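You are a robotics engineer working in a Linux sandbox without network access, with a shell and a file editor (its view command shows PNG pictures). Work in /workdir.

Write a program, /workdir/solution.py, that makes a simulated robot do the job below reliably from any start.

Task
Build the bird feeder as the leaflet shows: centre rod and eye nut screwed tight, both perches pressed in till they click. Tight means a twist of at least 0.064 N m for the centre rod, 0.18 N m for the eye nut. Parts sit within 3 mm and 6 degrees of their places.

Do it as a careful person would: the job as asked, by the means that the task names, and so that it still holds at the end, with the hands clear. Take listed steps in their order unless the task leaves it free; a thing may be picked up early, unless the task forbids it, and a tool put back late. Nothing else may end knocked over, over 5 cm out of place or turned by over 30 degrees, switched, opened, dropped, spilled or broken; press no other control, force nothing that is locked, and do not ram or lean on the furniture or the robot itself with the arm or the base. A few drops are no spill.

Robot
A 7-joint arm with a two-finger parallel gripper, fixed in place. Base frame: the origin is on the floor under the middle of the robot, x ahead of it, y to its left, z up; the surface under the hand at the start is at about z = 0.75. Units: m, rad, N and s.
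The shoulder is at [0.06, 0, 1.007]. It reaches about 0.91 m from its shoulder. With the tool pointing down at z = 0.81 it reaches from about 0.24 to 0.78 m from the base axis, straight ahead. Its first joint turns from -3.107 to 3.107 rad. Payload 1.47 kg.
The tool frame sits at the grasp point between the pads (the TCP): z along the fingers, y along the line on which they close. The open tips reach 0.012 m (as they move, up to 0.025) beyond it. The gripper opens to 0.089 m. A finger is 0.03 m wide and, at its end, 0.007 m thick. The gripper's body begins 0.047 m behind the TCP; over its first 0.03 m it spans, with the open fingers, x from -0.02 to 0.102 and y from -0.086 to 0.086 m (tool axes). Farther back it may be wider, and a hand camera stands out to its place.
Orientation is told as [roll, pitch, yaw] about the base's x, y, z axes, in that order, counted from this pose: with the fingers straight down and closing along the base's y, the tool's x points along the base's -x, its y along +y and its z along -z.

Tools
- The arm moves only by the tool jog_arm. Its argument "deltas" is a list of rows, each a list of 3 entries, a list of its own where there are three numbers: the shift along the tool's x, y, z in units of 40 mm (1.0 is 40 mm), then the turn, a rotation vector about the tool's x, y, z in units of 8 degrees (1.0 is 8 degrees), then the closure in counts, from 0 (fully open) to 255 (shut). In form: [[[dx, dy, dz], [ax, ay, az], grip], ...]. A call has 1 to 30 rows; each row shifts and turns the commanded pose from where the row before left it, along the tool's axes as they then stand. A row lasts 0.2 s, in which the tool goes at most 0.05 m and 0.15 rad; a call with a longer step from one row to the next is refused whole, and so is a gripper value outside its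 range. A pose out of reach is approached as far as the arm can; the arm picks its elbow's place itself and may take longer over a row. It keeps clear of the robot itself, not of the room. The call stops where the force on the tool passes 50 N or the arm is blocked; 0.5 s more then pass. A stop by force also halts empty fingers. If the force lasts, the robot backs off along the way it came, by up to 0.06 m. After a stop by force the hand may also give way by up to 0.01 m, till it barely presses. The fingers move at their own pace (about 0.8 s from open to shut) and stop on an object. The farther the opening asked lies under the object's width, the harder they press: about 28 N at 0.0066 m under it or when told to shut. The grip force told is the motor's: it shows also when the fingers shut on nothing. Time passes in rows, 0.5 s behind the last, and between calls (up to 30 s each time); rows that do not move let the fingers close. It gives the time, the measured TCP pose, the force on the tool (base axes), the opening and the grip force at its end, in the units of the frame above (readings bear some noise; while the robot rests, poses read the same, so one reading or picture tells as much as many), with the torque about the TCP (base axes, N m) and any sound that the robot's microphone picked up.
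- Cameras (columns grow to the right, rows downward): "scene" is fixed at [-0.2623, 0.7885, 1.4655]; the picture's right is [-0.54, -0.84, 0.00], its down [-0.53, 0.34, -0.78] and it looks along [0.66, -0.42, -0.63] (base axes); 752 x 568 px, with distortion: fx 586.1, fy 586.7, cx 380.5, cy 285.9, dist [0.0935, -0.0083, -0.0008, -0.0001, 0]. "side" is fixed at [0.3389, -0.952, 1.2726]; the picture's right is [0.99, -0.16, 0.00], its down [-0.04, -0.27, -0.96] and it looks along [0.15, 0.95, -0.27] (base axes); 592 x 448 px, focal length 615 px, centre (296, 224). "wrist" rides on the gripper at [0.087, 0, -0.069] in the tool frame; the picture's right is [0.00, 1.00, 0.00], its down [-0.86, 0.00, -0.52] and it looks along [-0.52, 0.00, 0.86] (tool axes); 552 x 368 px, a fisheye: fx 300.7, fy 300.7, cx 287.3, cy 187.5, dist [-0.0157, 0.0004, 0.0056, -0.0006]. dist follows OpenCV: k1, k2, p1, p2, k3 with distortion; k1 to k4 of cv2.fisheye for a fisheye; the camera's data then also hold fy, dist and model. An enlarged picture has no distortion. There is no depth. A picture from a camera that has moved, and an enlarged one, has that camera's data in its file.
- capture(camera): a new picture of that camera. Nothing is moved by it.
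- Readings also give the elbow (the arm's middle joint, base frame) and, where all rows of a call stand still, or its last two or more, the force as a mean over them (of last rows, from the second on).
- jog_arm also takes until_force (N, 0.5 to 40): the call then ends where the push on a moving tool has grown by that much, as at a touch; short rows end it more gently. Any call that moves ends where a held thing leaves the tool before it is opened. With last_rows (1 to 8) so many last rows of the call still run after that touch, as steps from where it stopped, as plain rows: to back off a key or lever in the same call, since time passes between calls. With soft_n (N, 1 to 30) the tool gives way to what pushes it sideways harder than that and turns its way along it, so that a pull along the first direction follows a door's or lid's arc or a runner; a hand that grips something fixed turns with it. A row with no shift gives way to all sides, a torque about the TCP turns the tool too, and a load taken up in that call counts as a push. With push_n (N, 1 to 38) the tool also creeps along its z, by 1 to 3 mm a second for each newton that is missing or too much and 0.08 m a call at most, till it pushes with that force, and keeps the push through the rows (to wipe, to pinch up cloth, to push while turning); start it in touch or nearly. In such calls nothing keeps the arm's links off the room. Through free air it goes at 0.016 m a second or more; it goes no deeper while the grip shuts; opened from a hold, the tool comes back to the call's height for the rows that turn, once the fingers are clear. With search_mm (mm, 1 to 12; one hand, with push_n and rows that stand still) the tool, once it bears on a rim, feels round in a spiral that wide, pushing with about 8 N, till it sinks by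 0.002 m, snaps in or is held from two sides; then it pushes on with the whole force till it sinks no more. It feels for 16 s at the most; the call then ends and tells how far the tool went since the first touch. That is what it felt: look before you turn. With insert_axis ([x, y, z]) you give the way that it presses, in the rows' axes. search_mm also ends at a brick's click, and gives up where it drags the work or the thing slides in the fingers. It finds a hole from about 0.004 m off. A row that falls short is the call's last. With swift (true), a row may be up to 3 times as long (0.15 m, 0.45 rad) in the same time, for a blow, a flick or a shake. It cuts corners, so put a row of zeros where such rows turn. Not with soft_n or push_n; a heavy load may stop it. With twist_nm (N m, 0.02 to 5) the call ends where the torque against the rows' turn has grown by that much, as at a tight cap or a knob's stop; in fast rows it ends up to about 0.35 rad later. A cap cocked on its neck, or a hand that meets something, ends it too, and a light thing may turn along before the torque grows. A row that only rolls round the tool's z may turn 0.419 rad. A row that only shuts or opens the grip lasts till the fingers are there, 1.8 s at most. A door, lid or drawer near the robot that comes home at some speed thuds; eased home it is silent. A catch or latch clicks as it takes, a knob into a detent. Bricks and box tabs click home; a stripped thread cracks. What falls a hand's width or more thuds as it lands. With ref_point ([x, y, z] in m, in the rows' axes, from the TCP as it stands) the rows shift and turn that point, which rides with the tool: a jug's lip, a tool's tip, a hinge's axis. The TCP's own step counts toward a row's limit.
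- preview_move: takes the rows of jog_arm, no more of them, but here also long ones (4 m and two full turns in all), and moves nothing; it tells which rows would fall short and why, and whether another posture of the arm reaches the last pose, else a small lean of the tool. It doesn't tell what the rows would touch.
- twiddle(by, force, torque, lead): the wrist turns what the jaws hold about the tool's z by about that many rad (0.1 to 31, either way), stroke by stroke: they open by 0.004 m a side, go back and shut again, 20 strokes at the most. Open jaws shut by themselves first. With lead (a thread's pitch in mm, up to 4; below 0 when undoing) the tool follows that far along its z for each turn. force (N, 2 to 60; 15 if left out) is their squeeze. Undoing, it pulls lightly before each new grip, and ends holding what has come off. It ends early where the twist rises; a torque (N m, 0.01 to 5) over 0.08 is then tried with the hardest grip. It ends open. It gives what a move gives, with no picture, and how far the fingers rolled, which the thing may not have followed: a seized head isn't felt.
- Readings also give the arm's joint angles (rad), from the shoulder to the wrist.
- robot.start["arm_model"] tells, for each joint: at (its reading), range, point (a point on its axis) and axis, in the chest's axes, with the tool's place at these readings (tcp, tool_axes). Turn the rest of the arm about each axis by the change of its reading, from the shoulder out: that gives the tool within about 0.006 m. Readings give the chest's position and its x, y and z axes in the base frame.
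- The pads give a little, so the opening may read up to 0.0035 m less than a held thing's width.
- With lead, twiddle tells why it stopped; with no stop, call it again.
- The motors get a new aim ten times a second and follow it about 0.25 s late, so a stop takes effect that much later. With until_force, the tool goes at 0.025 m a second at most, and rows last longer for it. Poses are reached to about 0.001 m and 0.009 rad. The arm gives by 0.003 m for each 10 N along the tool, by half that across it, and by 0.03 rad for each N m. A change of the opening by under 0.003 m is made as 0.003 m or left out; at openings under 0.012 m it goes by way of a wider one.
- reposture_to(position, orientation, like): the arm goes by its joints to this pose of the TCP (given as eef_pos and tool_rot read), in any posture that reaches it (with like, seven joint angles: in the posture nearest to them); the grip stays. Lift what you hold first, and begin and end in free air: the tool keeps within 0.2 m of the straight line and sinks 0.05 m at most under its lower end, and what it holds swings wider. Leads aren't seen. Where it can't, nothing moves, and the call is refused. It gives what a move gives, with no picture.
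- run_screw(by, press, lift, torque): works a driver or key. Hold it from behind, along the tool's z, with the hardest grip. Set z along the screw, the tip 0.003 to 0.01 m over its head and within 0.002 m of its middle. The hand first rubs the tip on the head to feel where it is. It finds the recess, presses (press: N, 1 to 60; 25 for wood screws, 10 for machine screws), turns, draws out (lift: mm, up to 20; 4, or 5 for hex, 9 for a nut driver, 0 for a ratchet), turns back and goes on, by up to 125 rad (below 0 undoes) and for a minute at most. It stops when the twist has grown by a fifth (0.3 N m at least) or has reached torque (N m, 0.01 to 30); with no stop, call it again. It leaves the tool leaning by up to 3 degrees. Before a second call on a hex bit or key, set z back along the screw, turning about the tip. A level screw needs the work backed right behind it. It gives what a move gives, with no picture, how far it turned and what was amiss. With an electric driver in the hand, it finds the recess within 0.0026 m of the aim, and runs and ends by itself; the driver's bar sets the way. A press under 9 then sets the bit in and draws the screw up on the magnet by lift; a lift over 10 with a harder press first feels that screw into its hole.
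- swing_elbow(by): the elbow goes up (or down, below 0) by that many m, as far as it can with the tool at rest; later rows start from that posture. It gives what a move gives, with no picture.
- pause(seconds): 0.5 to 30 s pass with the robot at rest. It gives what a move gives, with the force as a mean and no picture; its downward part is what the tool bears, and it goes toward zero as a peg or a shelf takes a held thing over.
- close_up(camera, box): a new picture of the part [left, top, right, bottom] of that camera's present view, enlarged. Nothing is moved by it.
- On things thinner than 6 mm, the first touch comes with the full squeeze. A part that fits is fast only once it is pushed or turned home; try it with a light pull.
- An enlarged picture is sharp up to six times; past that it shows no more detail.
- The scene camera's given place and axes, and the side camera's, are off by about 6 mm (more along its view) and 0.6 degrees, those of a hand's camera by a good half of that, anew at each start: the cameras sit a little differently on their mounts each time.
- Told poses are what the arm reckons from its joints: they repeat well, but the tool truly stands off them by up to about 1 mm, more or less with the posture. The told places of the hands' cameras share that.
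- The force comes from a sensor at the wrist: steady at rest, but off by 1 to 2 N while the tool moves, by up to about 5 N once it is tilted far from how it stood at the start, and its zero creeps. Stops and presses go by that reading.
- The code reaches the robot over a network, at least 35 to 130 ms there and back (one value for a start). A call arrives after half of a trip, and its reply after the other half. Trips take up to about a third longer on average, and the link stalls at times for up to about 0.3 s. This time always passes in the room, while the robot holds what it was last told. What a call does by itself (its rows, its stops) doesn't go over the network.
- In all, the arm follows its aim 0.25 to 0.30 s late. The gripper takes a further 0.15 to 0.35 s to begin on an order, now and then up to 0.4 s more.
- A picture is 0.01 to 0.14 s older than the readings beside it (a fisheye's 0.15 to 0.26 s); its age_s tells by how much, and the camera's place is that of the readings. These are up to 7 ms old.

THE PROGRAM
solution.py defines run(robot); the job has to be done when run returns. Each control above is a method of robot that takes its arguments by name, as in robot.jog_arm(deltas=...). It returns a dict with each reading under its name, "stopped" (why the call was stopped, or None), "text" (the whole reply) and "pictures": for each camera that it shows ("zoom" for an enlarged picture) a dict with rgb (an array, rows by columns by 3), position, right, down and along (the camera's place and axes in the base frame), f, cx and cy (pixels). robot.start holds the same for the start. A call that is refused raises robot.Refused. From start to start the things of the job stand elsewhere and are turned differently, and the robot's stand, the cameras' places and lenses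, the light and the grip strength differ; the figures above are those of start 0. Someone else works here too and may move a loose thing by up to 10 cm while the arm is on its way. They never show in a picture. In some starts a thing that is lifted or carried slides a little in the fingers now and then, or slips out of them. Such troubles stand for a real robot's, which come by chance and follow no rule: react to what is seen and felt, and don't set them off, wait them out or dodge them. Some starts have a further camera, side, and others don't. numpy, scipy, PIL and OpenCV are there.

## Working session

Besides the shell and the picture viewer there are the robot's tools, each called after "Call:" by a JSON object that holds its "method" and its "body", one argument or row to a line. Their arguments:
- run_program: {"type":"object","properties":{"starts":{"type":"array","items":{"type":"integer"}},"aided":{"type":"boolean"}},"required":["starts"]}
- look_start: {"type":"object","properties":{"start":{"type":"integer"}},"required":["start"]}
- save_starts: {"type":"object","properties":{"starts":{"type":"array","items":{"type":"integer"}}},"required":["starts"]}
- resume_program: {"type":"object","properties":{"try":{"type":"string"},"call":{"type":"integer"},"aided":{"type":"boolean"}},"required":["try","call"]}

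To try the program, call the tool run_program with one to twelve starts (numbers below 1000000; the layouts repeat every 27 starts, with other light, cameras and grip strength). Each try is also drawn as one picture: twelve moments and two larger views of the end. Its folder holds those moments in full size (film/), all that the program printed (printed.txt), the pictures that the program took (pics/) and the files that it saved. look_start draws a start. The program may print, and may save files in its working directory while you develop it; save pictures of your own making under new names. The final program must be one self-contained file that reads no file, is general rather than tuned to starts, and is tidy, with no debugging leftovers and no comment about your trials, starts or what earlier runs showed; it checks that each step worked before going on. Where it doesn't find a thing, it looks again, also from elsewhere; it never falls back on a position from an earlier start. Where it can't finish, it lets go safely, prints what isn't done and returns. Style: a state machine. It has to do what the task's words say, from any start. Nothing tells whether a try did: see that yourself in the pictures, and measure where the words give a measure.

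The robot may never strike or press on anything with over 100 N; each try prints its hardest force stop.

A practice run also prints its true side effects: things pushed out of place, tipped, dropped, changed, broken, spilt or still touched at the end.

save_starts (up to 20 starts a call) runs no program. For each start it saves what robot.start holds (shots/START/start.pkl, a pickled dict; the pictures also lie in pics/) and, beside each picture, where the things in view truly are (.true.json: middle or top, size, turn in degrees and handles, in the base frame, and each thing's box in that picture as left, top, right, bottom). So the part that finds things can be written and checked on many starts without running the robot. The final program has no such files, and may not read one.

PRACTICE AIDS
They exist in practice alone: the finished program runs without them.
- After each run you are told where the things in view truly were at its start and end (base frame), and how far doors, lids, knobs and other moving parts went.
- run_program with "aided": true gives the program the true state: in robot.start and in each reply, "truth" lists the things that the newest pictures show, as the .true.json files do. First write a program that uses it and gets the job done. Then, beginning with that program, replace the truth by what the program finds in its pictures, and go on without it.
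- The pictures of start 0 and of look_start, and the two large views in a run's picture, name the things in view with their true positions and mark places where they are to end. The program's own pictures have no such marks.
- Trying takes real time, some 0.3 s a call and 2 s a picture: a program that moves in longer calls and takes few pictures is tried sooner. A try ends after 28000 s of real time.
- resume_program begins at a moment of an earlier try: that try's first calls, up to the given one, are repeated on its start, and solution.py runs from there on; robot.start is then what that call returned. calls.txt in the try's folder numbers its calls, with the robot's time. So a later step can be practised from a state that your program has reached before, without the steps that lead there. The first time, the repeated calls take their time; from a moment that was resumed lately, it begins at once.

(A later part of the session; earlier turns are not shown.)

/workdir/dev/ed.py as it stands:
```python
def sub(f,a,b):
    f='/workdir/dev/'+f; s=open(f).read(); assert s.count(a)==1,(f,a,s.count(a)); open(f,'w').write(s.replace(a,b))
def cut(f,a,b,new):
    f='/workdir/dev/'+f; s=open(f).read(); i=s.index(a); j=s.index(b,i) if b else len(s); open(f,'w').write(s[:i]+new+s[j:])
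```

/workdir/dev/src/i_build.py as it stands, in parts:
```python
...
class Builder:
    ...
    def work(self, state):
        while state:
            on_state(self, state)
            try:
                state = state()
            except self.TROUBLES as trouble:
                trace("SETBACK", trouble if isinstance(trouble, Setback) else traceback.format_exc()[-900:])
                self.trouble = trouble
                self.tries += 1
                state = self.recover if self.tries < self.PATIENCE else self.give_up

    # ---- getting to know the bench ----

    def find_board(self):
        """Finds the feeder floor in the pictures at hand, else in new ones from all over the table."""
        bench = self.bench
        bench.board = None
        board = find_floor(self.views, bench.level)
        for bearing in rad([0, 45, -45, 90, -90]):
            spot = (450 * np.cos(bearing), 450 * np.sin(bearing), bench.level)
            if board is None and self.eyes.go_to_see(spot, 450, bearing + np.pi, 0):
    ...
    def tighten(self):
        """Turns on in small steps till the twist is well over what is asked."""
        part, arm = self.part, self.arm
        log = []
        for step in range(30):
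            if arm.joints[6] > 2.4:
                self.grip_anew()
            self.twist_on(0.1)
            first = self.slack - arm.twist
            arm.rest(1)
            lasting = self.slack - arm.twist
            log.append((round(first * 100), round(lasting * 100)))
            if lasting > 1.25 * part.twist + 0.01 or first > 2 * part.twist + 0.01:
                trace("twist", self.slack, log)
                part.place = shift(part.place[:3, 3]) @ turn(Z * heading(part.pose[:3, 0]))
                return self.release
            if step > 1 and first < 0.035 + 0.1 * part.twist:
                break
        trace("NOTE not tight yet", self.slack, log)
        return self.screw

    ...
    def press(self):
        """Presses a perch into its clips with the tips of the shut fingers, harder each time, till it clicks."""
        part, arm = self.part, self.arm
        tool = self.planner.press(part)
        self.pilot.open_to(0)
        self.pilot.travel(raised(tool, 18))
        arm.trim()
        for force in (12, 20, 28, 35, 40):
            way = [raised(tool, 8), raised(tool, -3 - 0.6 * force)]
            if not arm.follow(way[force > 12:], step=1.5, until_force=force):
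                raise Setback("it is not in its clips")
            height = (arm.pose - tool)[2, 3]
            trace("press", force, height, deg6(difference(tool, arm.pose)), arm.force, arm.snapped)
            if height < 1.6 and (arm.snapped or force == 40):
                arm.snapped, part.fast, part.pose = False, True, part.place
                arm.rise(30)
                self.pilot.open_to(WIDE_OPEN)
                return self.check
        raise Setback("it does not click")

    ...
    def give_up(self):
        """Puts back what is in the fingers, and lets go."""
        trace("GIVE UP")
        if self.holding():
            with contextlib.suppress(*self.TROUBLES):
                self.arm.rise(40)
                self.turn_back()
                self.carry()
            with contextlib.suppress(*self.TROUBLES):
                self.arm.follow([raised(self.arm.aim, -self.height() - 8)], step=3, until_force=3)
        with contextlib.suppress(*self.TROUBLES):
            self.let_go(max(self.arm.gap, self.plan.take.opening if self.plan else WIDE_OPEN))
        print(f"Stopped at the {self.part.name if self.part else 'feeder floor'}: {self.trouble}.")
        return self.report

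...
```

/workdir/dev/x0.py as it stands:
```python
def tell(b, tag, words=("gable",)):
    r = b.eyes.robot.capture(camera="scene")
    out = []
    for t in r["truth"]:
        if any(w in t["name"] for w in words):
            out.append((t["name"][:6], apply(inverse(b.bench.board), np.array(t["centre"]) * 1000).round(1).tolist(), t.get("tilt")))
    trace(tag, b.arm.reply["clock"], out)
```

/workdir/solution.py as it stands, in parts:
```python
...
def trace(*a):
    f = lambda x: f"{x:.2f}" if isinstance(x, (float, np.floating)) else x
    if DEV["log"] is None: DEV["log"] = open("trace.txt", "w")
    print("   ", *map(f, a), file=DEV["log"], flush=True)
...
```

View /workdir/runs/030_start1098/film.png

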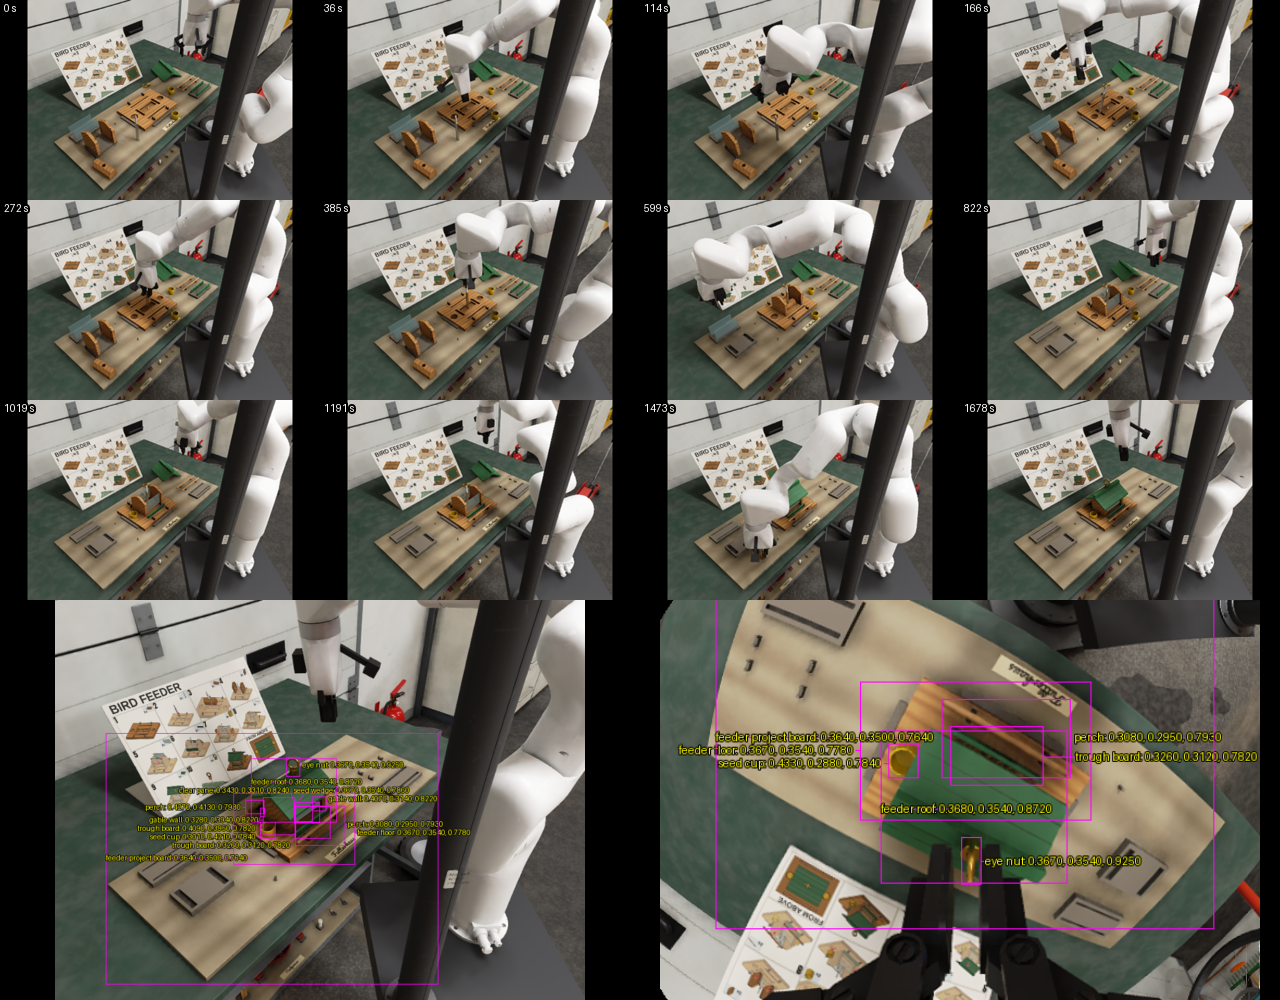

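```bash
cd /workdir/dev; cp -r src old/src_030; cat strip.py; head -5 ../runs/030_start1097/calls.txt | cut -c1-250; grep -c thud ../runs/030_start1097/calls.txt; cat src/d_arm.py
```

```text
#!/usr/bin/env python
"""strip.py [out] -> the final single file, without the development hooks"""
import ast,glob,sys,re,builtins
s=''.join(open(f).read() for f in sorted(glob.glob('/workdir/dev/src/*.py')))
def hook(n):
    if isinstance(n,ast.Expr) and isinstance(n.value,ast.Call): return ast.unparse(n.value.func) in ('trace','show','on_state','self.state','log.append')
    if isinstance(n,ast.Assign): return ast.unparse(n.targets[0])=='log'
    if isinstance(n,ast.If): return not n.orelse and all(map(hook,n.body))
    return isinstance(n,ast.FunctionDef) and n.name=='state'
lines=s.split('\n'); drop=set()
for n in ast.walk(ast.parse(s)):
    if isinstance(n,ast.stmt) and hook(n): drop|=set(range(n.lineno-1,n.end_lineno+isinstance(n,ast.FunctionDef)))
out='\n'.join(l for k,l in enumerate(lines) if k not in drop).rstrip('\n')+'\n'
tree=ast.parse(out)
for k,l in enumerate(out.split('\n')):
    if len(l)>120: print('long',k+1,len(l),l.strip()[:70])
    if re.search(r'\b(trace|deg6|true_at|DEV|truth|open\()',l): print('leftover',k+1,l)
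words=re.findall(r'\w+',re.sub(r'""".*?"""','',out,flags=re.S)); import collections; count=collections.Counter(words)
for n in ast.walk(tree):
    if isinstance(n,(ast.FunctionDef,ast.ClassDef)) and count[n.name]<2 and not n.name.startswith('__') and n.name!='run': print('unused def',n.name)
    if isinstance(n,ast.Attribute) and isinstance(n.ctx,ast.Store) and count[n.attr]<2: print('unused attr',n.attr)
    if isinstance(n,ast.FunctionDef):
        st={x.id for x in ast.walk(n) if isinstance(x,ast.Name) and isinstance(x.ctx,ast.Store)}|{a.arg for a in n.args.args}
        ld={x.id for x in ast.walk(n) if isinstance(x,ast.Name) and isinstance(x.ctx,ast.Load)}
        if st-ld-{'_','self'}: print('unused local',n.name,st-ld-{'_','self'})
for n in tree.body:
    for x in ast.walk(n) if isinstance(n,(ast.Assign,ast.Import,ast.ImportFrom)) else ():
        name=x.id if isinstance(x,ast.Name) and isinstance(x.ctx,ast.Store) else (x.asname or x.name) if isinstance(x,ast.alias) else None
        if name and count[name]<2: print('unused global',name)
defined={x.id for x in ast.walk(tree) if isinstance(x,ast.Name) and isinstance(x.ctx,ast.Store)}|{x.arg for x in ast.walk(tree) if isinstance(x,ast.arg)}|{x.name for x in ast.walk(tree) if isinstance(x,(ast.FunctionDef,ast.ClassDef,ast.ExceptHandler))}|{x.asname or x.name for x in ast.walk(tree) if isinstance(x,ast.alias)}|set(dir(builtins))
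print('undefined',{x.id for x in ast.walk(tree) if isinstance(x,ast.Name)}-defined)
open(sys.argv[1] if len(sys.argv)>1 else '/workdir/solution.py','w').write(out); print(out.count('\n'),'lines')
1 3.6 s jog_arm
2 4.5 s jog_arm
3 4.5 s close_up
4 8.2 s jog_arm
5 9.6 s reposture_to
0
# ----------------------------------------------------------------------------------------------
# The arm
# ----------------------------------------------------------------------------------------------
class Setback(Exception):
    """A step did not go as planned."""


class Lost(Setback):
    """A part is not where it was thought to be."""


class Refusal(Setback):
    """The robot has refused a call, and nothing has moved."""


class Kinematics:
    """The arm's joint model, for telling which poses it reaches and how the wrist has to turn."""

    def __init__(self, start):
        model = start["arm_model"]
        chest = shift(np.array(start["chest position"]) * 1000)
        chest[:3, :3] = np.array(start["chest axes"]).T
        self.zero = np.array(model["at"])
        self.low, self.high = np.array(model["range"]).T
        self.points = apply(chest, np.array(model["point"]) * 1000)
        self.axes = np.array([unit(chest[:3, :3] @ axis) for axis in model["axis"]])
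        self.tool = chest @ frame(np.array(model["tcp"]) * 1000, *model["tool_axes"][1:])

    def forward(self, joints):
        """The tool's pose, and how it moves with each joint."""
        pose = np.eye(4)
        points, axes = np.empty((2, 7, 3))
        for k in range(7):
            points[k], axes[k] = apply(pose, self.points[k]), pose[:3, :3] @ self.axes[k]
            step = turn(self.axes[k] * (joints[k] - self.zero[k]))
            step[:3, 3] = self.points[k] - step[:3, :3] @ self.points[k]
            pose = pose @ step
        pose = pose @ self.tool
        return pose, np.vstack([np.cross(axes, pose[:3, 3] - points).T / 300, axes.T])

    def solve(self, pose, seed=None):
        """Joint angles with the elbow up that reach the pose with room to spare, or None."""
        if seed is None:
            bearing = heading(pose[:3, 3] - 250 * pose[:3, 2] - self.points[0])
            seed = np.array([bearing, 0.4, 0, 1.5, 0, 1.1, 0])
            seed[6] = rotation_vector(inverse(self.forward(seed)[0]) @ pose)[2]
        joints = np.array(seed, float)
        moving = [0, 1, 3, 4, 5, 6]
        for _ in range(30):
            now, slopes = self.forward(joints)
            error = np.concatenate([(pose - now)[:3, 3] / 300, cv2.Rodrigues(pose[:3, :3] @ now[:3, :3].T)[0][:, 0]])
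            if np.linalg.norm(error) < 1e-3:
                joints[6] = (joints[6] + np.pi) % (2 * np.pi) - np.pi
                roomy = (joints > self.low + 0.1).all() and (joints < self.high - 0.1).all()
                return joints if roomy and joints[3] > 0.6 and abs(joints[4]) < 2.0 else None
            slopes = slopes[:, moving]
            step = np.linalg.solve(slopes.T @ slopes + 1e-3 * np.eye(6), slopes.T @ error)
            joints[moving] += step * min(1.0, 0.5 / np.abs(step).max())
        return None


class Arm:
    """Moves the tool to poses and keeps the newest readings."""

    ROW_SHIFT, ROW_TURN, ROWS = 40.0, rad(8), 30

    def __init__(self, robot):
        self.robot = robot
        self.reply = robot.start
        self.kinematics = Kinematics(robot.start)
        self.aim = self.pose
        self.closure = 0
        self.still = True
        self.snapped = False

    @property
    def pose(self):
        pose = shift(np.array(self.reply["eef_pos"]) * 1000)
        pose[:3, :3] = Rotation.from_euler("xyz", self.reply["tool_rot"]).as_matrix()
        return pose @ DOWN

    @property
    def gap(self):
        return self.reply["finger_gap"] * 1000

    @property
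    def force(self):
        return np.array(self.reply.get("mean force", self.reply["wrist_force"]))

    @property
    def twist(self):
        return np.array(self.reply["moment"]) @ self.pose[:3, 2]

    @property
    def joints(self):
        return np.array(self.reply["joint angles"])

    def body(self):
        """The upper arm, the forearm and the hand, as shapes with their poses."""
        shoulder, elbow = self.kinematics.points[0], np.array(self.reply["elbow"]) * 1000
        links = Shape().cylinder(shoulder, elbow, 65).cylinder(elbow, apply(self.pose, -290 * Z), 70)
        return [(links, np.eye(4)), (hand_shape(round(self.gap)), self.pose)]

    def call(self, control, **arguments):
        try:
            self.reply = getattr(self.robot, control)(**arguments)
        except self.robot.Refused as refusal:
            raise Refusal(f"{control} was refused: {refusal}") from refusal
        heard = " ".join(line for line in self.reply["text"].splitlines() if line.startswith("heard"))
        self.snapped |= "snap" in heard or "click" in heard
        if heard: trace(heard)
        if "left the tool" in (self.reply["stopped"] or ""):
            self.aim, self.still = self.pose, False
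            raise Lost("it slipped out of the fingers")
        return self.reply["stopped"]

    def follow(self, waypoints, step=35.0, swing=0.13, **options):
        """Goes straight from waypoint to waypoint. Returns why it stopped early, or None."""
        path = steps([self.aim, *waypoints], step, swing)
        for first in range(0, len(path) - 1, self.ROWS):
            piece = path[first:first + self.ROWS + 1]
            moves = [difference(a, b) for a, b in itertools.pairwise(piece)]
            rows = [[(move[:3] / self.ROW_SHIFT).tolist(), (move[3:] / self.ROW_TURN).tolist(), self.closure]
                    for move in moves]
            stopped = self.call("jog_arm", deltas=rows, **options)
            self.aim = piece[-1]
            self.still = apart(piece[-2], piece[-1])[0] + 100 * apart(piece[-2], piece[-1])[1] < 0.1
            if stopped:
                self.aim = self.nearest_on(piece)
                return stopped
        return None

    def nearest_on(self, path):
        """Where on a path that was cut short the commanded pose has stayed."""
        pose = self.pose
        poses = [between(a, b, share) for a, b in itertools.pairwise(path) for share in np.linspace(0, 1, 21)]
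        nearest = min(poses, key=lambda other: np.dot(apart(pose, other), (1, 100)))
        return nearest if np.dot(apart(pose, nearest), (1, 100)) < 4 else pose

    def move(self, *waypoints, step=35.0, **options):
        """Goes through free air."""
        stopped = self.follow(waypoints, step, **options)
        if stopped:
            raise Setback(f"the arm was stopped: {stopped}")
        distance, angle = apart(self.pose, self.aim)
        if distance > 1.5 or angle > 0.014:
            self.aim = self.pose
            if self.follow(waypoints[-1:], step, **options) or apart(self.pose, waypoints[-1])[0] > 4:
                self.aim = self.pose
                raise Setback("the arm does not reach its aim")

    def over(self, pose, height, way=raised):
        """The pose so high over this one, or as high as the arm reaches."""
        while height > 0 and self.kinematics.solve(way(pose, height)) is None:
            height -= 5 if height < 40 else 15
        return way(pose, max(height, 0))

    def rise(self, height, way=raised):
        self.move(self.over(self.aim, height, way), step=6)

    def rest(self, rows=2, **options):
        return self.follow([self.aim] * rows, **options)

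    def calm(self):
        """Lets the arm come to rest, for a picture or a reading."""
        if not self.still:
            self.rest(2)

    def trim(self):
        """Takes the measured pose as the commanded one; only in free air."""
        self.calm()
        self.aim = self.pose

    def feel_for_hole(self, reach):
        """Presses down and feels round in a spiral till what is held sinks in."""
        self.call("jog_arm", deltas=[[[0, 0, 0], [0, 0, 0], self.closure]] * 3, push_n=10, search_mm=reach,
                  insert_axis=(-self.pose[2, :3]).tolist())
        self.aim = self.pose

    def set_gap(self, gap):
        self.closure = int(np.clip(round(255 * (1 - gap / WIDE_OPEN)), 0, 255))
        self.rest(1)

    def untwist(self):
        """Brings an elbow that has drifted aside back over the arm, with the tool staying where it is."""
        pose = self.aim
        while abs(self.joints[2]) > 0.4:
            twist = self.joints[2]
            seed = self.joints - np.clip(twist, -0.5, 0.5) * np.array([-1, 0, 1, 0, 0, 0, 0])
            joints = self.kinematics.solve(pose, seed)
            if joints is None or abs(joints - self.joints).max() > 1.2:
                return
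            try:
                stopped = self.call("reposture_to", position=(pose[:3, 3] / 1000).tolist(), like=joints.tolist(),
                                    orientation=Rotation.from_matrix((pose @ DOWN)[:3, :3]).as_euler("xyz").tolist())
            except Refusal:
                return
            self.aim, self.still = self.pose, False
            if stopped:
                raise Setback(f"the arm was stopped: {stopped}")
            if abs(self.joints[2]) > abs(twist) - 0.1:
                return

    def route(self, start, goal):
        """A straight way on which the tool turns as the joints allow."""
        first, last = self.kinematics.solve(start), self.kinematics.solve(goal)
        if last is None:
            raise Setback("a pose is out of reach")
        first = self.joints if first is None else first
        first[6] += 2 * np.pi * round((self.joints[6] - first[6]) / (2 * np.pi)) * (start is self.aim)
        count = int(max(apart(start, goal)[0] / 35, np.abs(last - first)[4:].max() / 0.12)) + 1
        way = []
        for share in np.arange(1, count) / count:
            pose = self.kinematics.forward(first + share * (last - first))[0]
            pose[:3, 3] = start[:3, 3] + share * (goal - start)[:3, 3]
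            way.append(pose)
        return way + [goal]
```

```bash
cd /workdir/dev; cat > e.py <<'EOF'
from ed import *
f='src/i_build.py'
sub(f, '''                self.trouble = trouble
                self.tries += 1
''', '''                self.tell(trouble)
                self.trouble = trouble
                self.tries += 1
''')
sub(f, '''    # ---- getting to know the bench ----
''', '''    def tell(self, news):
        print(f"{(self.part.name if self.part else 'feeder floor').capitalize()}: {news}.")

    # ---- getting to know the bench ----
''')
sub(f, '''                trace("twist", self.slack, log)
''', '''                trace("twist", self.slack, log)
                self.tell(f"tight at {max(first, lasting):.2f} N m")
''')
sub(f, '''                arm.snapped, part.fast, part.pose = False, True, part.place
''', '''                self.tell("it has clicked" if arm.snapped else "it is pressed home")
                arm.snapped, part.fast, part.pose = False, True, part.place
''')
sub(f, '''        print(f"Stopped at the {self.part.name if self.part else 'feeder floor'}: {self.trouble}.")
''', '''        self.tell("given up")
''')
EOF
PYTHONPATH=. python3 e.py; ./strip.py; cp ../solution.py old/final_031.py; sed -n 1,330p ../solution.py
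```

```text
leftover 489         likeness = max(np.trace(place[:3, :3].T @ pose[:3, :3] @ twin[:3, :3]) for twin in self.twins)
undefined set()
2588 lines
"""Builds the bird feeder of the leaflet with one arm, a hand camera and a wrist force sensor.

Lengths are in mm and poses are 4 x 4 matrices; only the class Arm speaks the robot's units.
"""
import collections
import contextlib
import functools
import itertools

import cv2
import numpy as np
from scipy.ndimage import gaussian_filter1d
from scipy.optimize import least_squares
from scipy.spatial import ConvexHull
from scipy.spatial.distance import cdist
from scipy.spatial.transform import Rotation

# ----------------------------------------------------------------------------------------------
# Geometry
# ----------------------------------------------------------------------------------------------
X, Y, Z = np.eye(3)
rad = np.radians
CHANCE = np.random.default_rng(0)


def unit(vector):
    return np.asarray(vector, float) / (np.linalg.norm(vector) + 1e-12)


def shift(x, y=None, z=None):
    pose = np.eye(4)
    pose[:3, 3] = x if y is None else (x, y, z)
    return pose


def turn(rotation_vector):
    pose = np.eye(4)
    pose[:3, :3] = cv2.Rodrigues(np.asarray(rotation_vector, float))[0]
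    return pose


def frame(origin, y_axis, z_axis):
    """The pose with this origin and z axis whose y axis is nearest to y_axis."""
    pose = shift(origin)
    z_axis = unit(z_axis)
    x_axis = unit(np.cross(y_axis, z_axis))
    pose[:3, :3] = np.column_stack([x_axis, np.cross(z_axis, x_axis), z_axis])
    return pose


def motion(six):
    """A small motion from three shifts and a rotation vector."""
    return shift(six[:3]) @ turn(six[3:])


def inverse(pose):
    result = np.eye(4)
    result[:3, :3] = pose[:3, :3].T
    result[:3, 3] = -pose[:3, :3].T @ pose[:3, 3]
    return result


def apply(pose, points):
    return np.asarray(points, float) @ pose[:3, :3].T + pose[:3, 3]


def rotation_vector(pose):
    return Rotation.from_matrix(pose[:3, :3]).as_rotvec()


def difference(a, b):
    """The motion, as six numbers in a's axes, that takes pose a to pose b."""
    step = inverse(a) @ b
    return np.concatenate([step[:3, 3], rotation_vector(step)])


def apart(a, b):
    """The distance and the angle between two poses."""
    six = difference(a, b)
    return np.linalg.norm(six[:3]), np.linalg.norm(six[3:])


def between(a, b, share):
    return a @ motion(difference(a, b) * share)


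def steps(waypoints, length, angle):
    """The poses along straight lines through the waypoints, no farther apart than this length and angle."""
    path = [waypoints[0]]
    for start, goal in itertools.pairwise(waypoints):
        count = max(1, int(np.ceil(max(np.divide(apart(start, goal), (length, angle))) - 1e-6)))
        path += [between(start, goal, (k + 1) / count) for k in range(count)]
    return path


def raised(pose, height):
    return shift(0, 0, height) @ pose


def backed(tool, distance):
    """A tool's pose drawn back along its pads, as steeply upward as they allow."""
    return shift(distance * unit(Z - tool[2, 1] * tool[:3, 1])) @ tool


def heading(vector):
    return np.arctan2(vector[1], vector[0])


def pointing(azimuth, slant):
    """The direction that is so far off straight down, towards an azimuth."""
    return np.array([np.cos(azimuth) * np.sin(slant), np.sin(azimuth) * np.sin(slant), -np.cos(slant)])


def about(point, rotation_vector):
    """A turn about a point."""
    return shift(point) @ turn(rotation_vector) @ shift(-np.asarray(point, float))


def angle_between(a, b):
    return np.arccos(np.clip(unit(a) @ unit(b), -1, 1))


def ring(centre, radius, axis=Z, count=24):
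    angles = np.arange(count) * 2 * np.pi / count
    axes = frame(centre, Y if abs(axis[1]) < 0.9 else X, axis)
    return apply(axes, np.column_stack([np.cos(angles), np.sin(angles), 0 * angles]) * radius)


def rectangle(x, y, z, length, width):
    signs = np.array([(-1, -1, 0), (1, -1, 0), (1, 1, 0), (-1, 1, 0)])
    return signs * (length / 2, width / 2, 0) + (x, y, z)


def ball(centre, radius):
    return np.concatenate([ring(centre, radius, axis, 8) for axis in (X, Y, Z)])


def along_lines(counts):
    """For points spread along lines, so many on each: the index of each point's line, and its share of the way."""
    counts = np.clip(counts, 1, 150).astype(int)
    shares = np.concatenate([(np.arange(count) + 0.5) / count for count in counts])
    return np.repeat(np.arange(len(counts)), counts), shares[:, None]


def spread_evenly(weights, count):
    """So many indices, each standing for an equal share of the weights."""
    sums = np.cumsum(weights, dtype=float)
    return np.searchsorted(sums, (np.arange(count) + 0.5) / count * sums[-1])


def turned(turns, vectors):
    """Each vector after its own rotation matrix."""
    return (turns @ vectors[..., None])[..., 0]


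def random_turns(sizes):
    """Rotation matrices, from rotation vectors that scatter by these sizes."""
    return Rotation.from_rotvec(CHANCE.normal(size=sizes.shape) * sizes).as_matrix()


def within(points, low, high, margin):
    margin = max(margin, 0)
    return points[((points > low - margin) & (points < high + margin)).all(1)]


class Solid:
    """A convex body."""

    def __init__(self, corners):
        hull = ConvexHull(corners)
        self.corners = hull.points[hull.vertices]
        planes = np.unique(hull.equations.round(5), axis=0)
        self.normals, self.offsets = planes[:, :3], planes[:, 3]
        self.low, self.high = self.corners.min(0), self.corners.max(0)
        self.centre = (self.low + self.high) / 2
        self.radius = np.linalg.norm(self.corners - self.centre, axis=1).max()
        self.edges = [hull.points[np.delete(face, k)]
                      for index, face in enumerate(hull.simplices) for k, other in enumerate(hull.neighbors[index])
                      if index < other and hull.equations[index, :3] @ hull.equations[other, :3] < 0.9999]

    def distance(self, points):
        """A lower bound of the distance of points, negative inside."""
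        return (points @ self.normals.T + self.offsets).max(1)

    def entry(self, eye, points, skin):
        """At which share of the way from the eye to each point the body, grown by skin, is met; else at 1."""
        start = self.normals @ eye + self.offsets - skin
        slope = (points - eye) @ self.normals.T
        cut = -start / np.where(np.abs(slope) < 1e-9, 1e-9, slope)
        enter = np.where(slope <= -1e-9, cut, 0).max(1)
        leave = np.minimum(np.where(slope > -1e-9, cut, 1).min(1), 1)
        return np.where(enter < leave, enter, 1)


class Shape:
    """A rigid thing: convex solids, and the straight and round outlines that a camera sees."""

    def __init__(self):
        self.solids, self.lines, self.tubes = [], [], []

    def loop(self, points):
        self.lines += list(zip(points, np.roll(points, -1, axis=0)))
        return self

    def hull(self, *corners):
        self.solids.append(Solid(np.concatenate(corners)))
        return self

    def prism(self, outline, sweep, drawn=True):
        outline = np.asarray(outline, float)
        if drawn:
            self.loop(outline).loop(outline + sweep)
            self.lines += list(zip(outline, outline + sweep))
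        return self.hull(outline, outline + sweep)

    def box(self, x, y, z, length, width, height, drawn=True):
        return self.prism(rectangle(x, y, z, length, width), height * Z, drawn)

    def cylinder(self, a, b, radius, ends=True):
        a, b = np.asarray(a, float), np.asarray(b, float)
        self.tubes.append((a, b, radius))
        if ends:
            self.loop(ring(a, radius, unit(b - a), 32)).loop(ring(b, radius, unit(b - a), 32))
        return self.prism(ring(a, radius, unit(b - a), 16 if radius > 5 else 8), b - a, drawn=False)

    def corners(self):
        return np.concatenate([solid.corners for solid in self.solids])

    def bounds(self):
        return self.corners.min(0), self.corners.max(0)

    @property
    def centre(self):
        return np.mean(self.bounds, axis=0)

    @property
    def radius(self):
        return np.linalg.norm(np.ptp(self.bounds, axis=0)) / 2

    def cloud(self):
        """Points along the edges of the solids."""
        return np.concatenate([np.linspace(a, b, int(np.linalg.norm(b - a) / 2.5) + 2)
                               for solid in self.solids for a, b in solid.edges])

    def distance(self, points, limit):
        """The least distance of the points, counted up to the limit."""
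        points = within(points, *self.bounds, limit)
        for solid in self.solids if len(points) else ():
            near = within(points, solid.low, solid.high, limit)
            if len(near):
                limit = min(limit, solid.distance(near).min())
        return limit

    def room(self, other, pose, limit):
        """The distance to another shape that stands at this pose, counted up to the limit."""
        corners = apply(pose, other.corners)
        if (corners.min(0) > self.bounds[1] + limit).any() or (corners.max(0) < self.bounds[0] - limit).any():
            return limit
        limit = self.distance(apply(pose, other.cloud), limit)
        return other.distance(apply(inverse(pose), self.cloud), limit) if limit > 0 else limit

    def entry(self, eye, points, skin=0.0):
        shares = np.ones(len(points))
        rays = points - eye
        rays /= np.linalg.norm(rays, axis=1, keepdims=True)
        for solid in self.solids:
            way = solid.centre - eye
            near = way @ way - (rays @ way) ** 2 < (solid.radius + 2 * abs(skin)) ** 2
            if near.any():
                shares[near] = np.minimum(shares[near], solid.entry(eye, points[near], skin))
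        return shares

    def outline(self, eye):
        """The lines of the shape with the flanks of its tubes, as seen from the eye."""
        lines = list(self.lines)
        for a, b, radius in self.tubes:
            axis = unit(b - a)
            out = eye - a - axis * ((eye - a) @ axis)
            lean = min(radius / (np.linalg.norm(out) + 1e-9), 1.0)
            if lean < 0.8:
                for side in (-1, 1):
                    flank = lean * unit(out) + side * np.sqrt(1 - lean ** 2) * np.cross(axis, unit(out))
                    lines.append((a + radius * flank, b + radius * flank))
        return np.array(lines, float)


def first_hit(things, eye, points, skin=0.0):
    """At which share of the way from the eye to each point the first of these shapes, in their poses, is met."""
    shares = np.ones(len(points))
    for shape, pose in things:
        back = inverse(pose)
        shares = np.minimum(shares, shape.entry(apply(back, eye), apply(back, points), skin))
    return shares


# ----------------------------------------------------------------------------------------------
# The kit and the gripper. The board's frame lies on its top, under the middle of the feeder floor;
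# x points to the rack of the trough boards. A part's frame lies in the middle of its foot.
# ----------------------------------------------------------------------------------------------
FLOOR_TOP = 18.0
TABLE_TOP = -12.0
TABLE_EDGE = -204.0
GROOVE_LIP = 97.8
WIDE_OPEN = 88.8
SIDES = (-1, 1)
DOWN = turn(np.pi * Y)
HALF_TURN = turn(np.pi * Z)
PADS = shift(10 * Z)


def floor_shape():
    shape = Shape().box(0, 0, 0, 240, 190, FLOOR_TOP, drawn=False)
    shape.loop(rectangle(0, 0, FLOOR_TOP, 240.6, 190.6)).loop(rectangle(0, 0, FLOOR_TOP, 88.4, 36.4))
    for side in SIDES:
        shape.loop(rectangle(side * 56, 0, FLOOR_TOP, 12.4, 60.4))
        shape.loop(rectangle(0, side * 59, FLOOR_TOP, 124.4, 6.4))
        shape.loop(ring((side * 94, 0, FLOOR_TOP), 17.2, count=36))
    return shape


def fittings_shape():
    """The racks, rests, pegs and fences on the board, and the clips on the floor."""
    shape = Shape().box(-295, -10, 0, 106, 75, 15.3).box(-295, 103, 0, 122, 58, 13.5).box(300, -115, 0, 138, 58, 11)
    shape.box(-175, 40, 0, 5, 5, 8, drawn=False).box(-175, -105, 0, 5, 5, 15, drawn=False)
    for side in SIDES:
        shape.loop(rectangle(-295 + side * 40, -10, 15.3, 12.9, 60.8))
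        shape.loop(rectangle(-295, 103 + side * 20, 13.5, 109.5, 4))
```

Call:
{"method": "run_program", "body": {
  "starts": [2702,2703,2705,2709,2715,2716,2721,2726]
}}

```text
start 2702: the program ran to its end; ended at 1442 s after 935 calls; force stops 0; side effects: none; picture: runs/031_start2702/film.png
truly, at the start (base frame, m): seed wedge middle [0.057, 0.665, 0.78], turned -140.0 degrees; gable wall middle [0.088, 0.619, 0.82], turned -45.0 degrees; clear pane middle [0.182, 0.656, 0.796], turned -45.0 degrees; trough board middle [0.449, 0.081, 0.78], turned -45.0 degrees; seed cup middle [0.322, 0.195, 0.778], turned -165.0 degrees; gable wall middle [0.145, 0.562, 0.82], turned 135.0 degrees; clear pane middle [0.211, 0.684, 0.796], turned -45.0 degrees; trough board middle [0.477, 0.11, 0.78], turned -45.0 degrees; seed cup middle [0.502, 0.506, 0.766], turned 139.0 degrees; feeder roof middle [0.649, 0.266, 0.79], turned 51.0 degrees; centre rod middle [0.134, 0.438, 0.835], turned -45.0 degrees; perch middle [0.52, 0.138, 0.775], turned -45.0 degrees; perch middle [0.545, 0.163, 0.775], turned -45.0 degrees; eye nut middle [0.525, 0.441, 0.758], turned 55.0 degrees; feeder floor middle [0.332, 0.389, 0.778], turned -45.0 degrees; feeder project board middle [0.329, 0.385, 0.764], turned -45.0 degrees
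truly, at the end (base frame, m): seed wedge middle [0.332, 0.388, 0.786], turned 135.0 degrees; gable wall middle [0.292, 0.428, 0.822], turned -45.0 degrees; clear pane middle [0.356, 0.413, 0.824], turned -45.0 degrees; trough board middle [0.29, 0.347, 0.782], turned 135.0 degrees; seed cup middle [0.266, 0.455, 0.784], turned 70.0 degrees; gable wall middle [0.372, 0.349, 0.822], turned 135.0 degrees; clear pane middle [0.308, 0.365, 0.824], turned -45.0 degrees; trough board middle [0.373, 0.43, 0.782], turned 135.0 degrees; seed cup middle [0.398, 0.322, 0.784], turned -134.0 degrees; feeder roof middle [0.332, 0.389, 0.872], turned -45.0 degrees; centre rod middle [0.332, 0.389, 0.842], turned 119.0 degrees; perch middle [0.272, 0.329, 0.793], turned -45.0 degrees; perch middle [0.391, 0.448, 0.793], turned -45.0 degrees; eye nut middle [0.332, 0.389, 0.925], turned 78.0 degrees; feeder floor middle [0.332, 0.389, 0.778], turned -45.0 degrees; feeder project board middle [0.329, 0.385, 0.764], turned -45.0 degrees
Centre rod: tight at 0.14 N m.
Seed wedge: the arm was stopped: stopped in row 23: the arm was blocked (arm near the robot's body); the commanded pose is now the measured one.
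First perch: it has clicked.
Second perch: it has clicked.
Eye nut: tight at 0.29 N m.
The bird feeder is built.

start 2703: the program ran to its end; ended at 1352 s after 846 calls; force stops 0; side effects: none; picture: runs/031_start2703/film.png
truly, at the start (base frame, m): seed wedge middle [0.24, 0.325, 0.78], turned -43.0 degrees; gable wall middle [0.088, 0.689, 0.82], turned -45.0 degrees; clear pane middle [0.182, 0.727, 0.796], turned -45.0 degrees; trough board middle [0.449, 0.152, 0.78], turned -45.0 degrees; seed cup middle [0.332, 0.227, 0.778], turned -138.0 degrees; gable wall middle [0.145, 0.633, 0.82], turned 135.0 degrees; clear pane middle [0.211, 0.755, 0.796], turned -45.0 degrees; trough board middle [0.477, 0.18, 0.78], turned -45.0 degrees; seed cup middle [0.385, 0.284, 0.778], turned -45.0 degrees; feeder roof middle [0.585, 0.33, 0.79], turned -45.0 degrees; centre rod middle [0.134, 0.509, 0.835], turned -45.0 degrees; perch middle [0.52, 0.209, 0.775], turned -45.0 degrees; perch middle [0.545, 0.234, 0.775], turned -45.0 degrees; eye nut middle [-0.05, 0.619, 0.769], turned -67.0 degrees; feeder floor middle [0.332, 0.46, 0.778], turned -45.0 degrees; feeder project board middle [0.329, 0.456, 0.764], turned -45.0 degrees
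truly, at the end (base frame, m): seed wedge middle [0.333, 0.46, 0.786], turned -45.0 degrees; gable wall middle [0.293, 0.499, 0.822], turned -45.0 degrees; clear pane middle [0.356, 0.484, 0.824], turned -45.0 degrees; trough board middle [0.291, 0.418, 0.782], turned 135.0 degrees; seed cup middle [0.267, 0.526, 0.784], turned 46.0 degrees; gable wall middle [0.372, 0.419, 0.822], turned 135.0 degrees; clear pane middle [0.308, 0.435, 0.824], turned -45.0 degrees; trough board middle [0.374, 0.501, 0.782], turned 135.0 degrees; seed cup middle [0.398, 0.393, 0.784], turned -7.0 degrees; feeder roof middle [0.332, 0.46, 0.872], turned 135.0 degrees; centre rod middle [0.332, 0.459, 0.842], turned -46.0 degrees; perch middle [0.273, 0.4, 0.793], turned -45.0 degrees; perch middle [0.392, 0.518, 0.793], turned -45.0 degrees; eye nut middle [0.332, 0.459, 0.925], turned -111.0 degrees; feeder floor middle [0.332, 0.459, 0.778], turned -45.0 degrees; feeder project board middle [0.329, 0.456, 0.764], turned -45.0 degrees
Centre rod: tight at 0.12 N m.
First perch: it has clicked.
Second perch: it has clicked.
Roof: it has moved.
Eye nut: tight at 0.28 N m.
The bird feeder is built.

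start 2705: the program ran to its end; ended at 1298 s after 838 calls; force stops 0; side effects: none; picture: runs/031_start2705/film.png
truly, at the start (base frame, m): seed wedge middle [0.018, 0.652, 0.78], turned 169.0 degrees; gable wall middle [0.088, 0.619, 0.82], turned -45.0 degrees; clear pane middle [0.182, 0.656, 0.796], turned -45.0 degrees; trough board middle [0.449, 0.081, 0.78], turned -45.0 degrees; seed cup middle [0.292, 0.245, 0.778], turned 28.0 degrees; gable wall middle [0.145, 0.562, 0.82], turned 135.0 degrees; clear pane middle [0.211, 0.684, 0.796], turned -45.0 degrees; trough board middle [0.477, 0.11, 0.78], turned -45.0 degrees; seed cup middle [0.359, 0.166, 0.778], turned 118.0 degrees; feeder roof middle [0.64, 0.223, 0.79], turned -131.0 degrees; centre rod middle [0.134, 0.438, 0.835], turned -45.0 degrees; perch middle [0.52, 0.138, 0.775], turned -45.0 degrees; perch middle [0.545, 0.163, 0.775], turned -45.0 degrees; eye nut middle [0.162, 0.467, 0.769], turned 176.0 degrees
truly, at the end (base frame, m): seed wedge middle [0.332, 0.388, 0.786], turned -45.0 degrees; gable wall middle [0.293, 0.428, 0.822], turned -45.0 degrees; clear pane middle [0.356, 0.412, 0.824], turned -45.0 degrees; trough board middle [0.29, 0.346, 0.782], turned 135.0 degrees; seed cup middle [0.399, 0.321, 0.784], turned -36.0 degrees; gable wall middle [0.372, 0.348, 0.822], turned 135.0 degrees; clear pane middle [0.308, 0.364, 0.824], turned -45.0 degrees; trough board middle [0.374, 0.43, 0.782], turned 135.0 degrees; seed cup middle [0.267, 0.454, 0.784], turned 2.0 degrees; feeder roof middle [0.332, 0.388, 0.872], turned 135.0 degrees; centre rod middle [0.332, 0.388, 0.842], turned -45.0 degrees; perch middle [0.273, 0.329, 0.793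], turned -45.0 degrees; perch middle [0.392, 0.447, 0.793], turned -45.0 degrees; eye nut middle [0.332, 0.388, 0.925], turned -102.0 degrees; feeder floor middle [0.332, 0.388, 0.778], turned -45.0 degrees; feeder project board middle [0.329, 0.385, 0.764], turned -45.0 degrees
Centre rod: tight at 0.19 N m.
First perch: it has clicked.
Second perch: it has clicked.
Eye nut: tight at 0.27 N m.
The bird feeder is built.

start 2709: the program ran to its end; ended at 2705 s after 1836 calls; force stops 0; side effects: none; picture: runs/031_start2709/film.png
truly, at the start (base frame, m): seed wedge middle [0.182, 0.395, 0.78], turned -60.0 degrees; gable wall middle [0.088, 0.689, 0.82], turned -45.0 degrees; clear pane middle [0.182, 0.727, 0.796], turned -45.0 degrees; trough board middle [0.449, 0.152, 0.78], turned -45.0 degrees; seed cup middle [0.221, 0.283, 0.766], turned -40.0 degrees; gable wall middle [0.145, 0.633, 0.82], turned 135.0 degrees; clear pane middle [0.211, 0.755, 0.796], turned -45.0 degrees; trough board middle [0.477, 0.18, 0.78], turned -45.0 degrees; seed cup middle [0.513, 0.403, 0.778], turned 56.0 degrees; feeder roof middle [0.672, 0.344, 0.784], turned -55.0 degrees; centre rod middle [0.134, 0.509, 0.835], turned -45.0 degrees; perch middle [0.52, 0.209, 0.775], turned -45.0 degrees; perch middle [0.545, 0.234, 0.775], turned -45.0 degrees; eye nut middle [0.081, 0.503, 0.769], turned -62.0 degrees; feeder floor middle [0.332, 0.46, 0.778], turned -45.0 degrees; feeder project board middle [0.329, 0.456, 0.764], turned -45.0 degrees
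truly, at the end (base frame, m): seed wedge middle [0.332, 0.461, 0.786], turned -45.0 degrees; gable wall middle [0.292, 0.5, 0.822], turned -45.0 degrees; clear pane middle [0.356, 0.485, 0.824], turned 135.0 degrees; trough board middle [0.291, 0.419, 0.782], turned -45.0 degrees; seed cup middle [0.265, 0.527, 0.784], turned -14.0 degrees; gable wall middle [0.372, 0.421, 0.822], turned 135.0 degrees; clear pane middle [0.307, 0.437, 0.824], turned 135.0 degrees; trough board middle [0.374, 0.503, 0.782], turned -45.0 degrees; seed cup middle [0.399, 0.395, 0.784], turned -24.0 degrees; feeder roof middle [0.332, 0.461, 0.873], turned -45.0 degrees; centre rod middle [0.332, 0.461, 0.842], turned -45.0 degrees; perch middle [0.273, 0.401, 0.793], turned -45.0 degrees; perch middle [0.391, 0.52, 0.793], turned -45.0 degrees; eye nut middle [0.057, 0.555, 0.769], turned -119.0 degrees; feeder project board middle [0.329, 0.456, 0.764], turned -45.0 degrees; feeder floor middle [0.332, 0.461, 0.778], turned -45.0 degrees
Centre rod: tight at 0.11 N m.
First perch: it has clicked.
Second perch: it has clicked.
Eye nut: it does not come to its place.
Eye nut: given up.
Not done: eye nut.

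start 2715: the program ran to its end; ended at 2301 s after 1573 calls; force stops 0; side effects: none; picture: runs/031_start2715/film.png
truly, at the start (base frame, m): seed wedge middle [0.081, 0.585, 0.779], turned 131.0 degrees; gable wall middle [0.159, 0.548, 0.82], turned -45.0 degrees; clear pane middle [0.253, 0.585, 0.796], turned -45.0 degrees; trough board middle [0.52, 0.011, 0.78], turned -45.0 degrees; seed cup middle [0.605, 0.303, 0.778], turned 124.0 degrees; gable wall middle [0.216, 0.491, 0.82], turned 135.0 degrees; clear pane middle [0.281, 0.614, 0.796], turned -45.0 degrees; trough board middle [0.548, 0.039, 0.78], turned -45.0 degrees; seed cup middle [0.437, 0.13, 0.778], turned -42.0 degrees; feeder roof middle [0.689, 0.213, 0.784], turned 138.0 degrees; centre rod middle [0.205, 0.368, 0.835], turned -45.0 degrees; perch middle [0.59, 0.067, 0.775], turned -45.0 degrees; perch middle [0.616, 0.093, 0.775], turned -45.0 degrees; eye nut middle [0.436, 0.525, 0.76], turned -127.0 degrees; feeder floor middle [0.403, 0.318, 0.778], turned -45.0 degrees; feeder project board middle [0.4, 0.315, 0.764], turned -45.0 degrees
truly, at the end (base frame, m): seed wedge middle [0.403, 0.319, 0.786], turned -45.0 degrees; gable wall middle [0.362, 0.358, 0.822], turned -45.0 degrees; clear pane middle [0.426, 0.343, 0.824], turned -45.0 degrees; trough board middle [0.361, 0.277, 0.782], turned -45.0 degrees; seed cup middle [0.469, 0.253, 0.784], turned -79.0 degrees; gable wall middle [0.443, 0.279, 0.822], turned 135.0 degrees; clear pane middle [0.378, 0.295, 0.824], turned -44.0 degrees; trough board middle [0.444, 0.361, 0.782], turned -45.0 degrees; seed cup middle [0.335, 0.385, 0.784], turned -10.0 degrees; feeder roof middle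 [0.402, 0.319, 0.873], turned 136.0 degrees; centre rod middle [0.403, 0.319, 0.842], turned -78.0 degrees; perch middle [0.343, 0.259, 0.793], turned -45.0 degrees; perch middle [0.462, 0.378, 0.793], turned -45.0 degrees; eye nut middle [0.071, 0.47, 0.786], turned -3.0 degrees; feeder project board middle [0.4, 0.315, 0.764], turned -45.0 degrees; feeder floor middle [0.403, 0.319, 0.778], turned -45.0 degrees
Centre rod: it slipped out of the fingers.
Centre rod: tight at 0.13 N m.
First gable wall: it does not go in.
First perch: it has clicked.
Second perch: it has clicked.
Roof: it slipped out of the fingers.
Eye nut: it slipped out of the fingers.
Eye nut: it slipped out of the fingers.
Eye nut: it does not come to its place.
Eye nut: given up.
Not done: eye nut.

start 2716: the program ran to its end; ended at 1328 s after 887 calls; force stops 0; side effects: none; picture: runs/031_start2716/film.png
truly, at the start (base frame, m): seed wedge middle [0.075, 0.522, 0.78], turned 154.0 degrees; gable wall middle [0.159, 0.619, 0.82], turned -45.0 degrees; clear pane middle [0.253, 0.656, 0.796], turned -45.0 degrees; trough board middle [0.52, 0.081, 0.78], turned -45.0 degrees; seed cup middle [0.334, 0.272, 0.778], turned 108.0 degrees; gable wall middle [0.216, 0.562, 0.82], turned 135.0 degrees; clear pane middle [0.281, 0.684, 0.796], turned -45.0 degrees; trough board middle [0.548, 0.11, 0.78], turned -45.0 degrees; seed cup middle [0.421, 0.141, 0.778], turned -69.0 degrees; feeder roof middle [0.719, 0.218, 0.79], turned 43.0 degrees; centre rod middle [0.205, 0.438, 0.835], turned -45.0 degrees; perch middle [0.59, 0.138, 0.775], turned -45.0 degrees; perch middle [0.616, 0.163, 0.775], turned -45.0 degrees; eye nut middle [0.398, 0.603, 0.769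], turned 25.0 degrees; feeder floor middle [0.403, 0.389, 0.778], turned -45.0 degrees; feeder project board middle [0.4, 0.385, 0.764], turned -45.0 degrees
truly, at the end (base frame, m): seed wedge middle [0.403, 0.389, 0.786], turned -45.0 degrees; gable wall middle [0.363, 0.429, 0.822], turned -45.0 degrees; clear pane middle [0.427, 0.412, 0.824], turned 135.0 degrees; trough board middle [0.361, 0.347, 0.782], turned 135.0 degrees; seed cup middle [0.336, 0.456, 0.784], turned -170.0 degrees; gable wall middle [0.442, 0.349, 0.822], turned 135.0 degrees; clear pane middle [0.378, 0.365, 0.824], turned 135.0 degrees; trough board middle [0.444, 0.43, 0.782], turned 135.0 degrees; seed cup middle [0.468, 0.322, 0.784], turned 0.0 degrees; feeder roof middle [0.402, 0.389, 0.872], turned 135.0 degrees; centre rod middle [0.402, 0.388, 0.842], turned -45.0 degrees; perch middle [0.343, 0.329, 0.793], turned -45.0 degrees; perch middle [0.462, 0.448, 0.793], turned -45.0 degrees; eye nut middle [0.402, 0.388, 0.925], turned -124.0 degrees; feeder floor middle [0.403, 0.388, 0.778], turned -45.0 degrees; feeder project board middle [0.399, 0.385, 0.764], turned -45.0 degrees
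Centre rod: tight at 0.12 N m.
First perch: it has clicked.
Second perch: it has clicked.
Eye nut: tight at 0.30 N m.
The bird feeder is built.

start 2721: the program ran to its end; ended at 1387 s after 898 calls; force stops 0; side effects: none; picture: runs/031_start2721/film.png
truly, at the start (base frame, m): seed wedge middle [0.067, 0.483, 0.78], turned 76.0 degrees; gable wall middle [0.159, 0.548, 0.82], turned -45.0 degrees; clear pane middle [0.253, 0.585, 0.796], turned -45.0 degrees; trough board middle [0.52, 0.011, 0.78], turned -45.0 degrees; seed cup middle [0.62, 0.22, 0.778], turned 138.0 degrees; gable wall middle [0.216, 0.491, 0.82], turned 135.0 degrees; clear pane middle [0.281, 0.614, 0.796], turned -45.0 degrees; trough board middle [0.548, 0.039, 0.78], turned -45.0 degrees; seed cup middle [0.353, 0.185, 0.778], turned -136.0 degrees; feeder roof middle [0.735, 0.131, 0.79], turned 123.0 degrees; centre rod middle [0.205, 0.368, 0.835], turned -45.0 degrees; perch middle [0.59, 0.067, 0.775], turned -45.0 degrees; perch middle [0.616, 0.093, 0.775], turned -45.0 degrees; eye nut middle [0.194, 0.663, 0.769], turned 106.0 degrees; feeder floor middle [0.403, 0.318, 0.778], turned -45.0 degrees; feeder project board middle [0.4, 0.315, 0.764], turned -45.0 degrees
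truly, at the end (base frame, m): seed wedge middle [0.403, 0.318, 0.786], turned 135.0 degrees; gable wall middle [0.363, 0.359, 0.822], turned -45.0 degrees; clear pane middle [0.426, 0.343, 0.824], turned -45.0 degrees; trough board middle [0.36, 0.277, 0.782], turned 135.0 degrees; seed cup middle [0.468, 0.251, 0.784], turned -157.0 degrees; gable wall middle [0.442, 0.279, 0.822], turned 135.0 degrees; clear pane middle [0.379, 0.294, 0.824], turned -45.0 degrees; trough board middle [0.444, 0.36, 0.782], turned -46.0 degrees; seed cup middle [0.336, 0.384, 0.784], turned -27.0 degrees; feeder roof middle [0.403, 0.319, 0.872], turned 135.0 degrees; centre rod middle [0.402, 0.318, 0.842], turned 90.0 degrees; perch middle [0.343, 0.259, 0.793], turned -45.0 degrees; perch middle [0.462, 0.377, 0.793], turned -45.0 degrees; eye nut middle [0.402, 0.319, 0.925], turned -115.0 degrees; feeder floor middle [0.402, 0.318, 0.778], turned -45.0 degrees; feeder project board middle [0.4, 0.315, 0.764], turned -45.0 degrees
Centre rod: tight at 0.17 N m.
First perch: it has clicked.
Second perch: it has clicked.
Eye nut: tight at 0.25 N m.
The bird feeder is built.

start 2726: the program ran to its end; ended at 1374 s after 895 calls; force stops 0; side effects: none; picture: runs/031_start2726/film.png
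truly, at the start (base frame, m): seed wedge middle [0.144, 0.443, 0.78], turned 59.0 degrees; gable wall middle [0.23, 0.548, 0.82], turned -45.0 degrees; clear pane middle [0.324, 0.585, 0.796], turned -45.0 degrees; trough board middle [0.59, 0.011, 0.78], turned -45.0 degrees; seed cup middle [0.367, 0.194, 0.778], turned 78.0 degrees; gable wall middle [0.286, 0.491, 0.82], turned 135.0 degrees; clear pane middle [0.352, 0.614, 0.796], turned -45.0 degrees; trough board middle [0.619, 0.039, 0.78], turned -45.0 degrees; seed cup middle [0.53, 0.486, 0.778], turned 144.0 degrees; feeder roof middle [0.756, 0.17, 0.79], turned 49.0 degrees; centre rod middle [0.276, 0.368, 0.835], turned -45.0 degrees; perch middle [0.661, 0.067, 0.775], turned -45.0 degrees; perch middle [0.687, 0.093, 0.775], turned -45.0 degrees; eye nut middle [0.423, 0.537, 0.769], turned 82.0 degrees; feeder floor middle [0.474, 0.318, 0.778], turned -45.0 degrees; feeder project board middle [0.47, 0.315, 0.764], turned -45.0 degrees
truly, at the end (base frame, m): seed wedge middle [0.474, 0.318, 0.786], turned 134.0 degrees; gable wall middle [0.435, 0.358, 0.822], turned -46.0 degrees; clear pane middle [0.499, 0.342, 0.824], turned -46.0 degrees; trough board middle [0.432, 0.277, 0.782], turned 134.0 degrees; seed cup middle [0.409, 0.385, 0.784], turned -45.0 degrees; gable wall middle [0.513, 0.278, 0.822], turned 134.0 degrees; clear pane middle [0.45, 0.295, 0.824], turned -45.0 degrees; trough board middle [0.516, 0.359, 0.782], turned 134.0 degrees; seed cup middle [0.539, 0.251, 0.784], turned 140.0 degrees; feeder roof middle [0.474, 0.319, 0.872], turned 134.0 degrees; centre rod middle [0.474, 0.318, 0.842], turned 72.0 degrees; perch middle [0.414, 0.259, 0.793], turned -46.0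 degrees; perch middle [0.534, 0.377, 0.793], turned -46.0 degrees; eye nut middle [0.474, 0.318, 0.925], turned 72.0 degrees; feeder floor middle [0.474, 0.318, 0.778], turned -46.0 degrees; feeder project board middle [0.47, 0.315, 0.764], turned -45.0 degrees
Centre rod: it slipped out of the fingers.
Centre rod: tight at 0.12 N m.
First perch: it has clicked.
Second perch: it has clicked.
Eye nut: tight at 0.28 N m.
The bird feeder is built.
```

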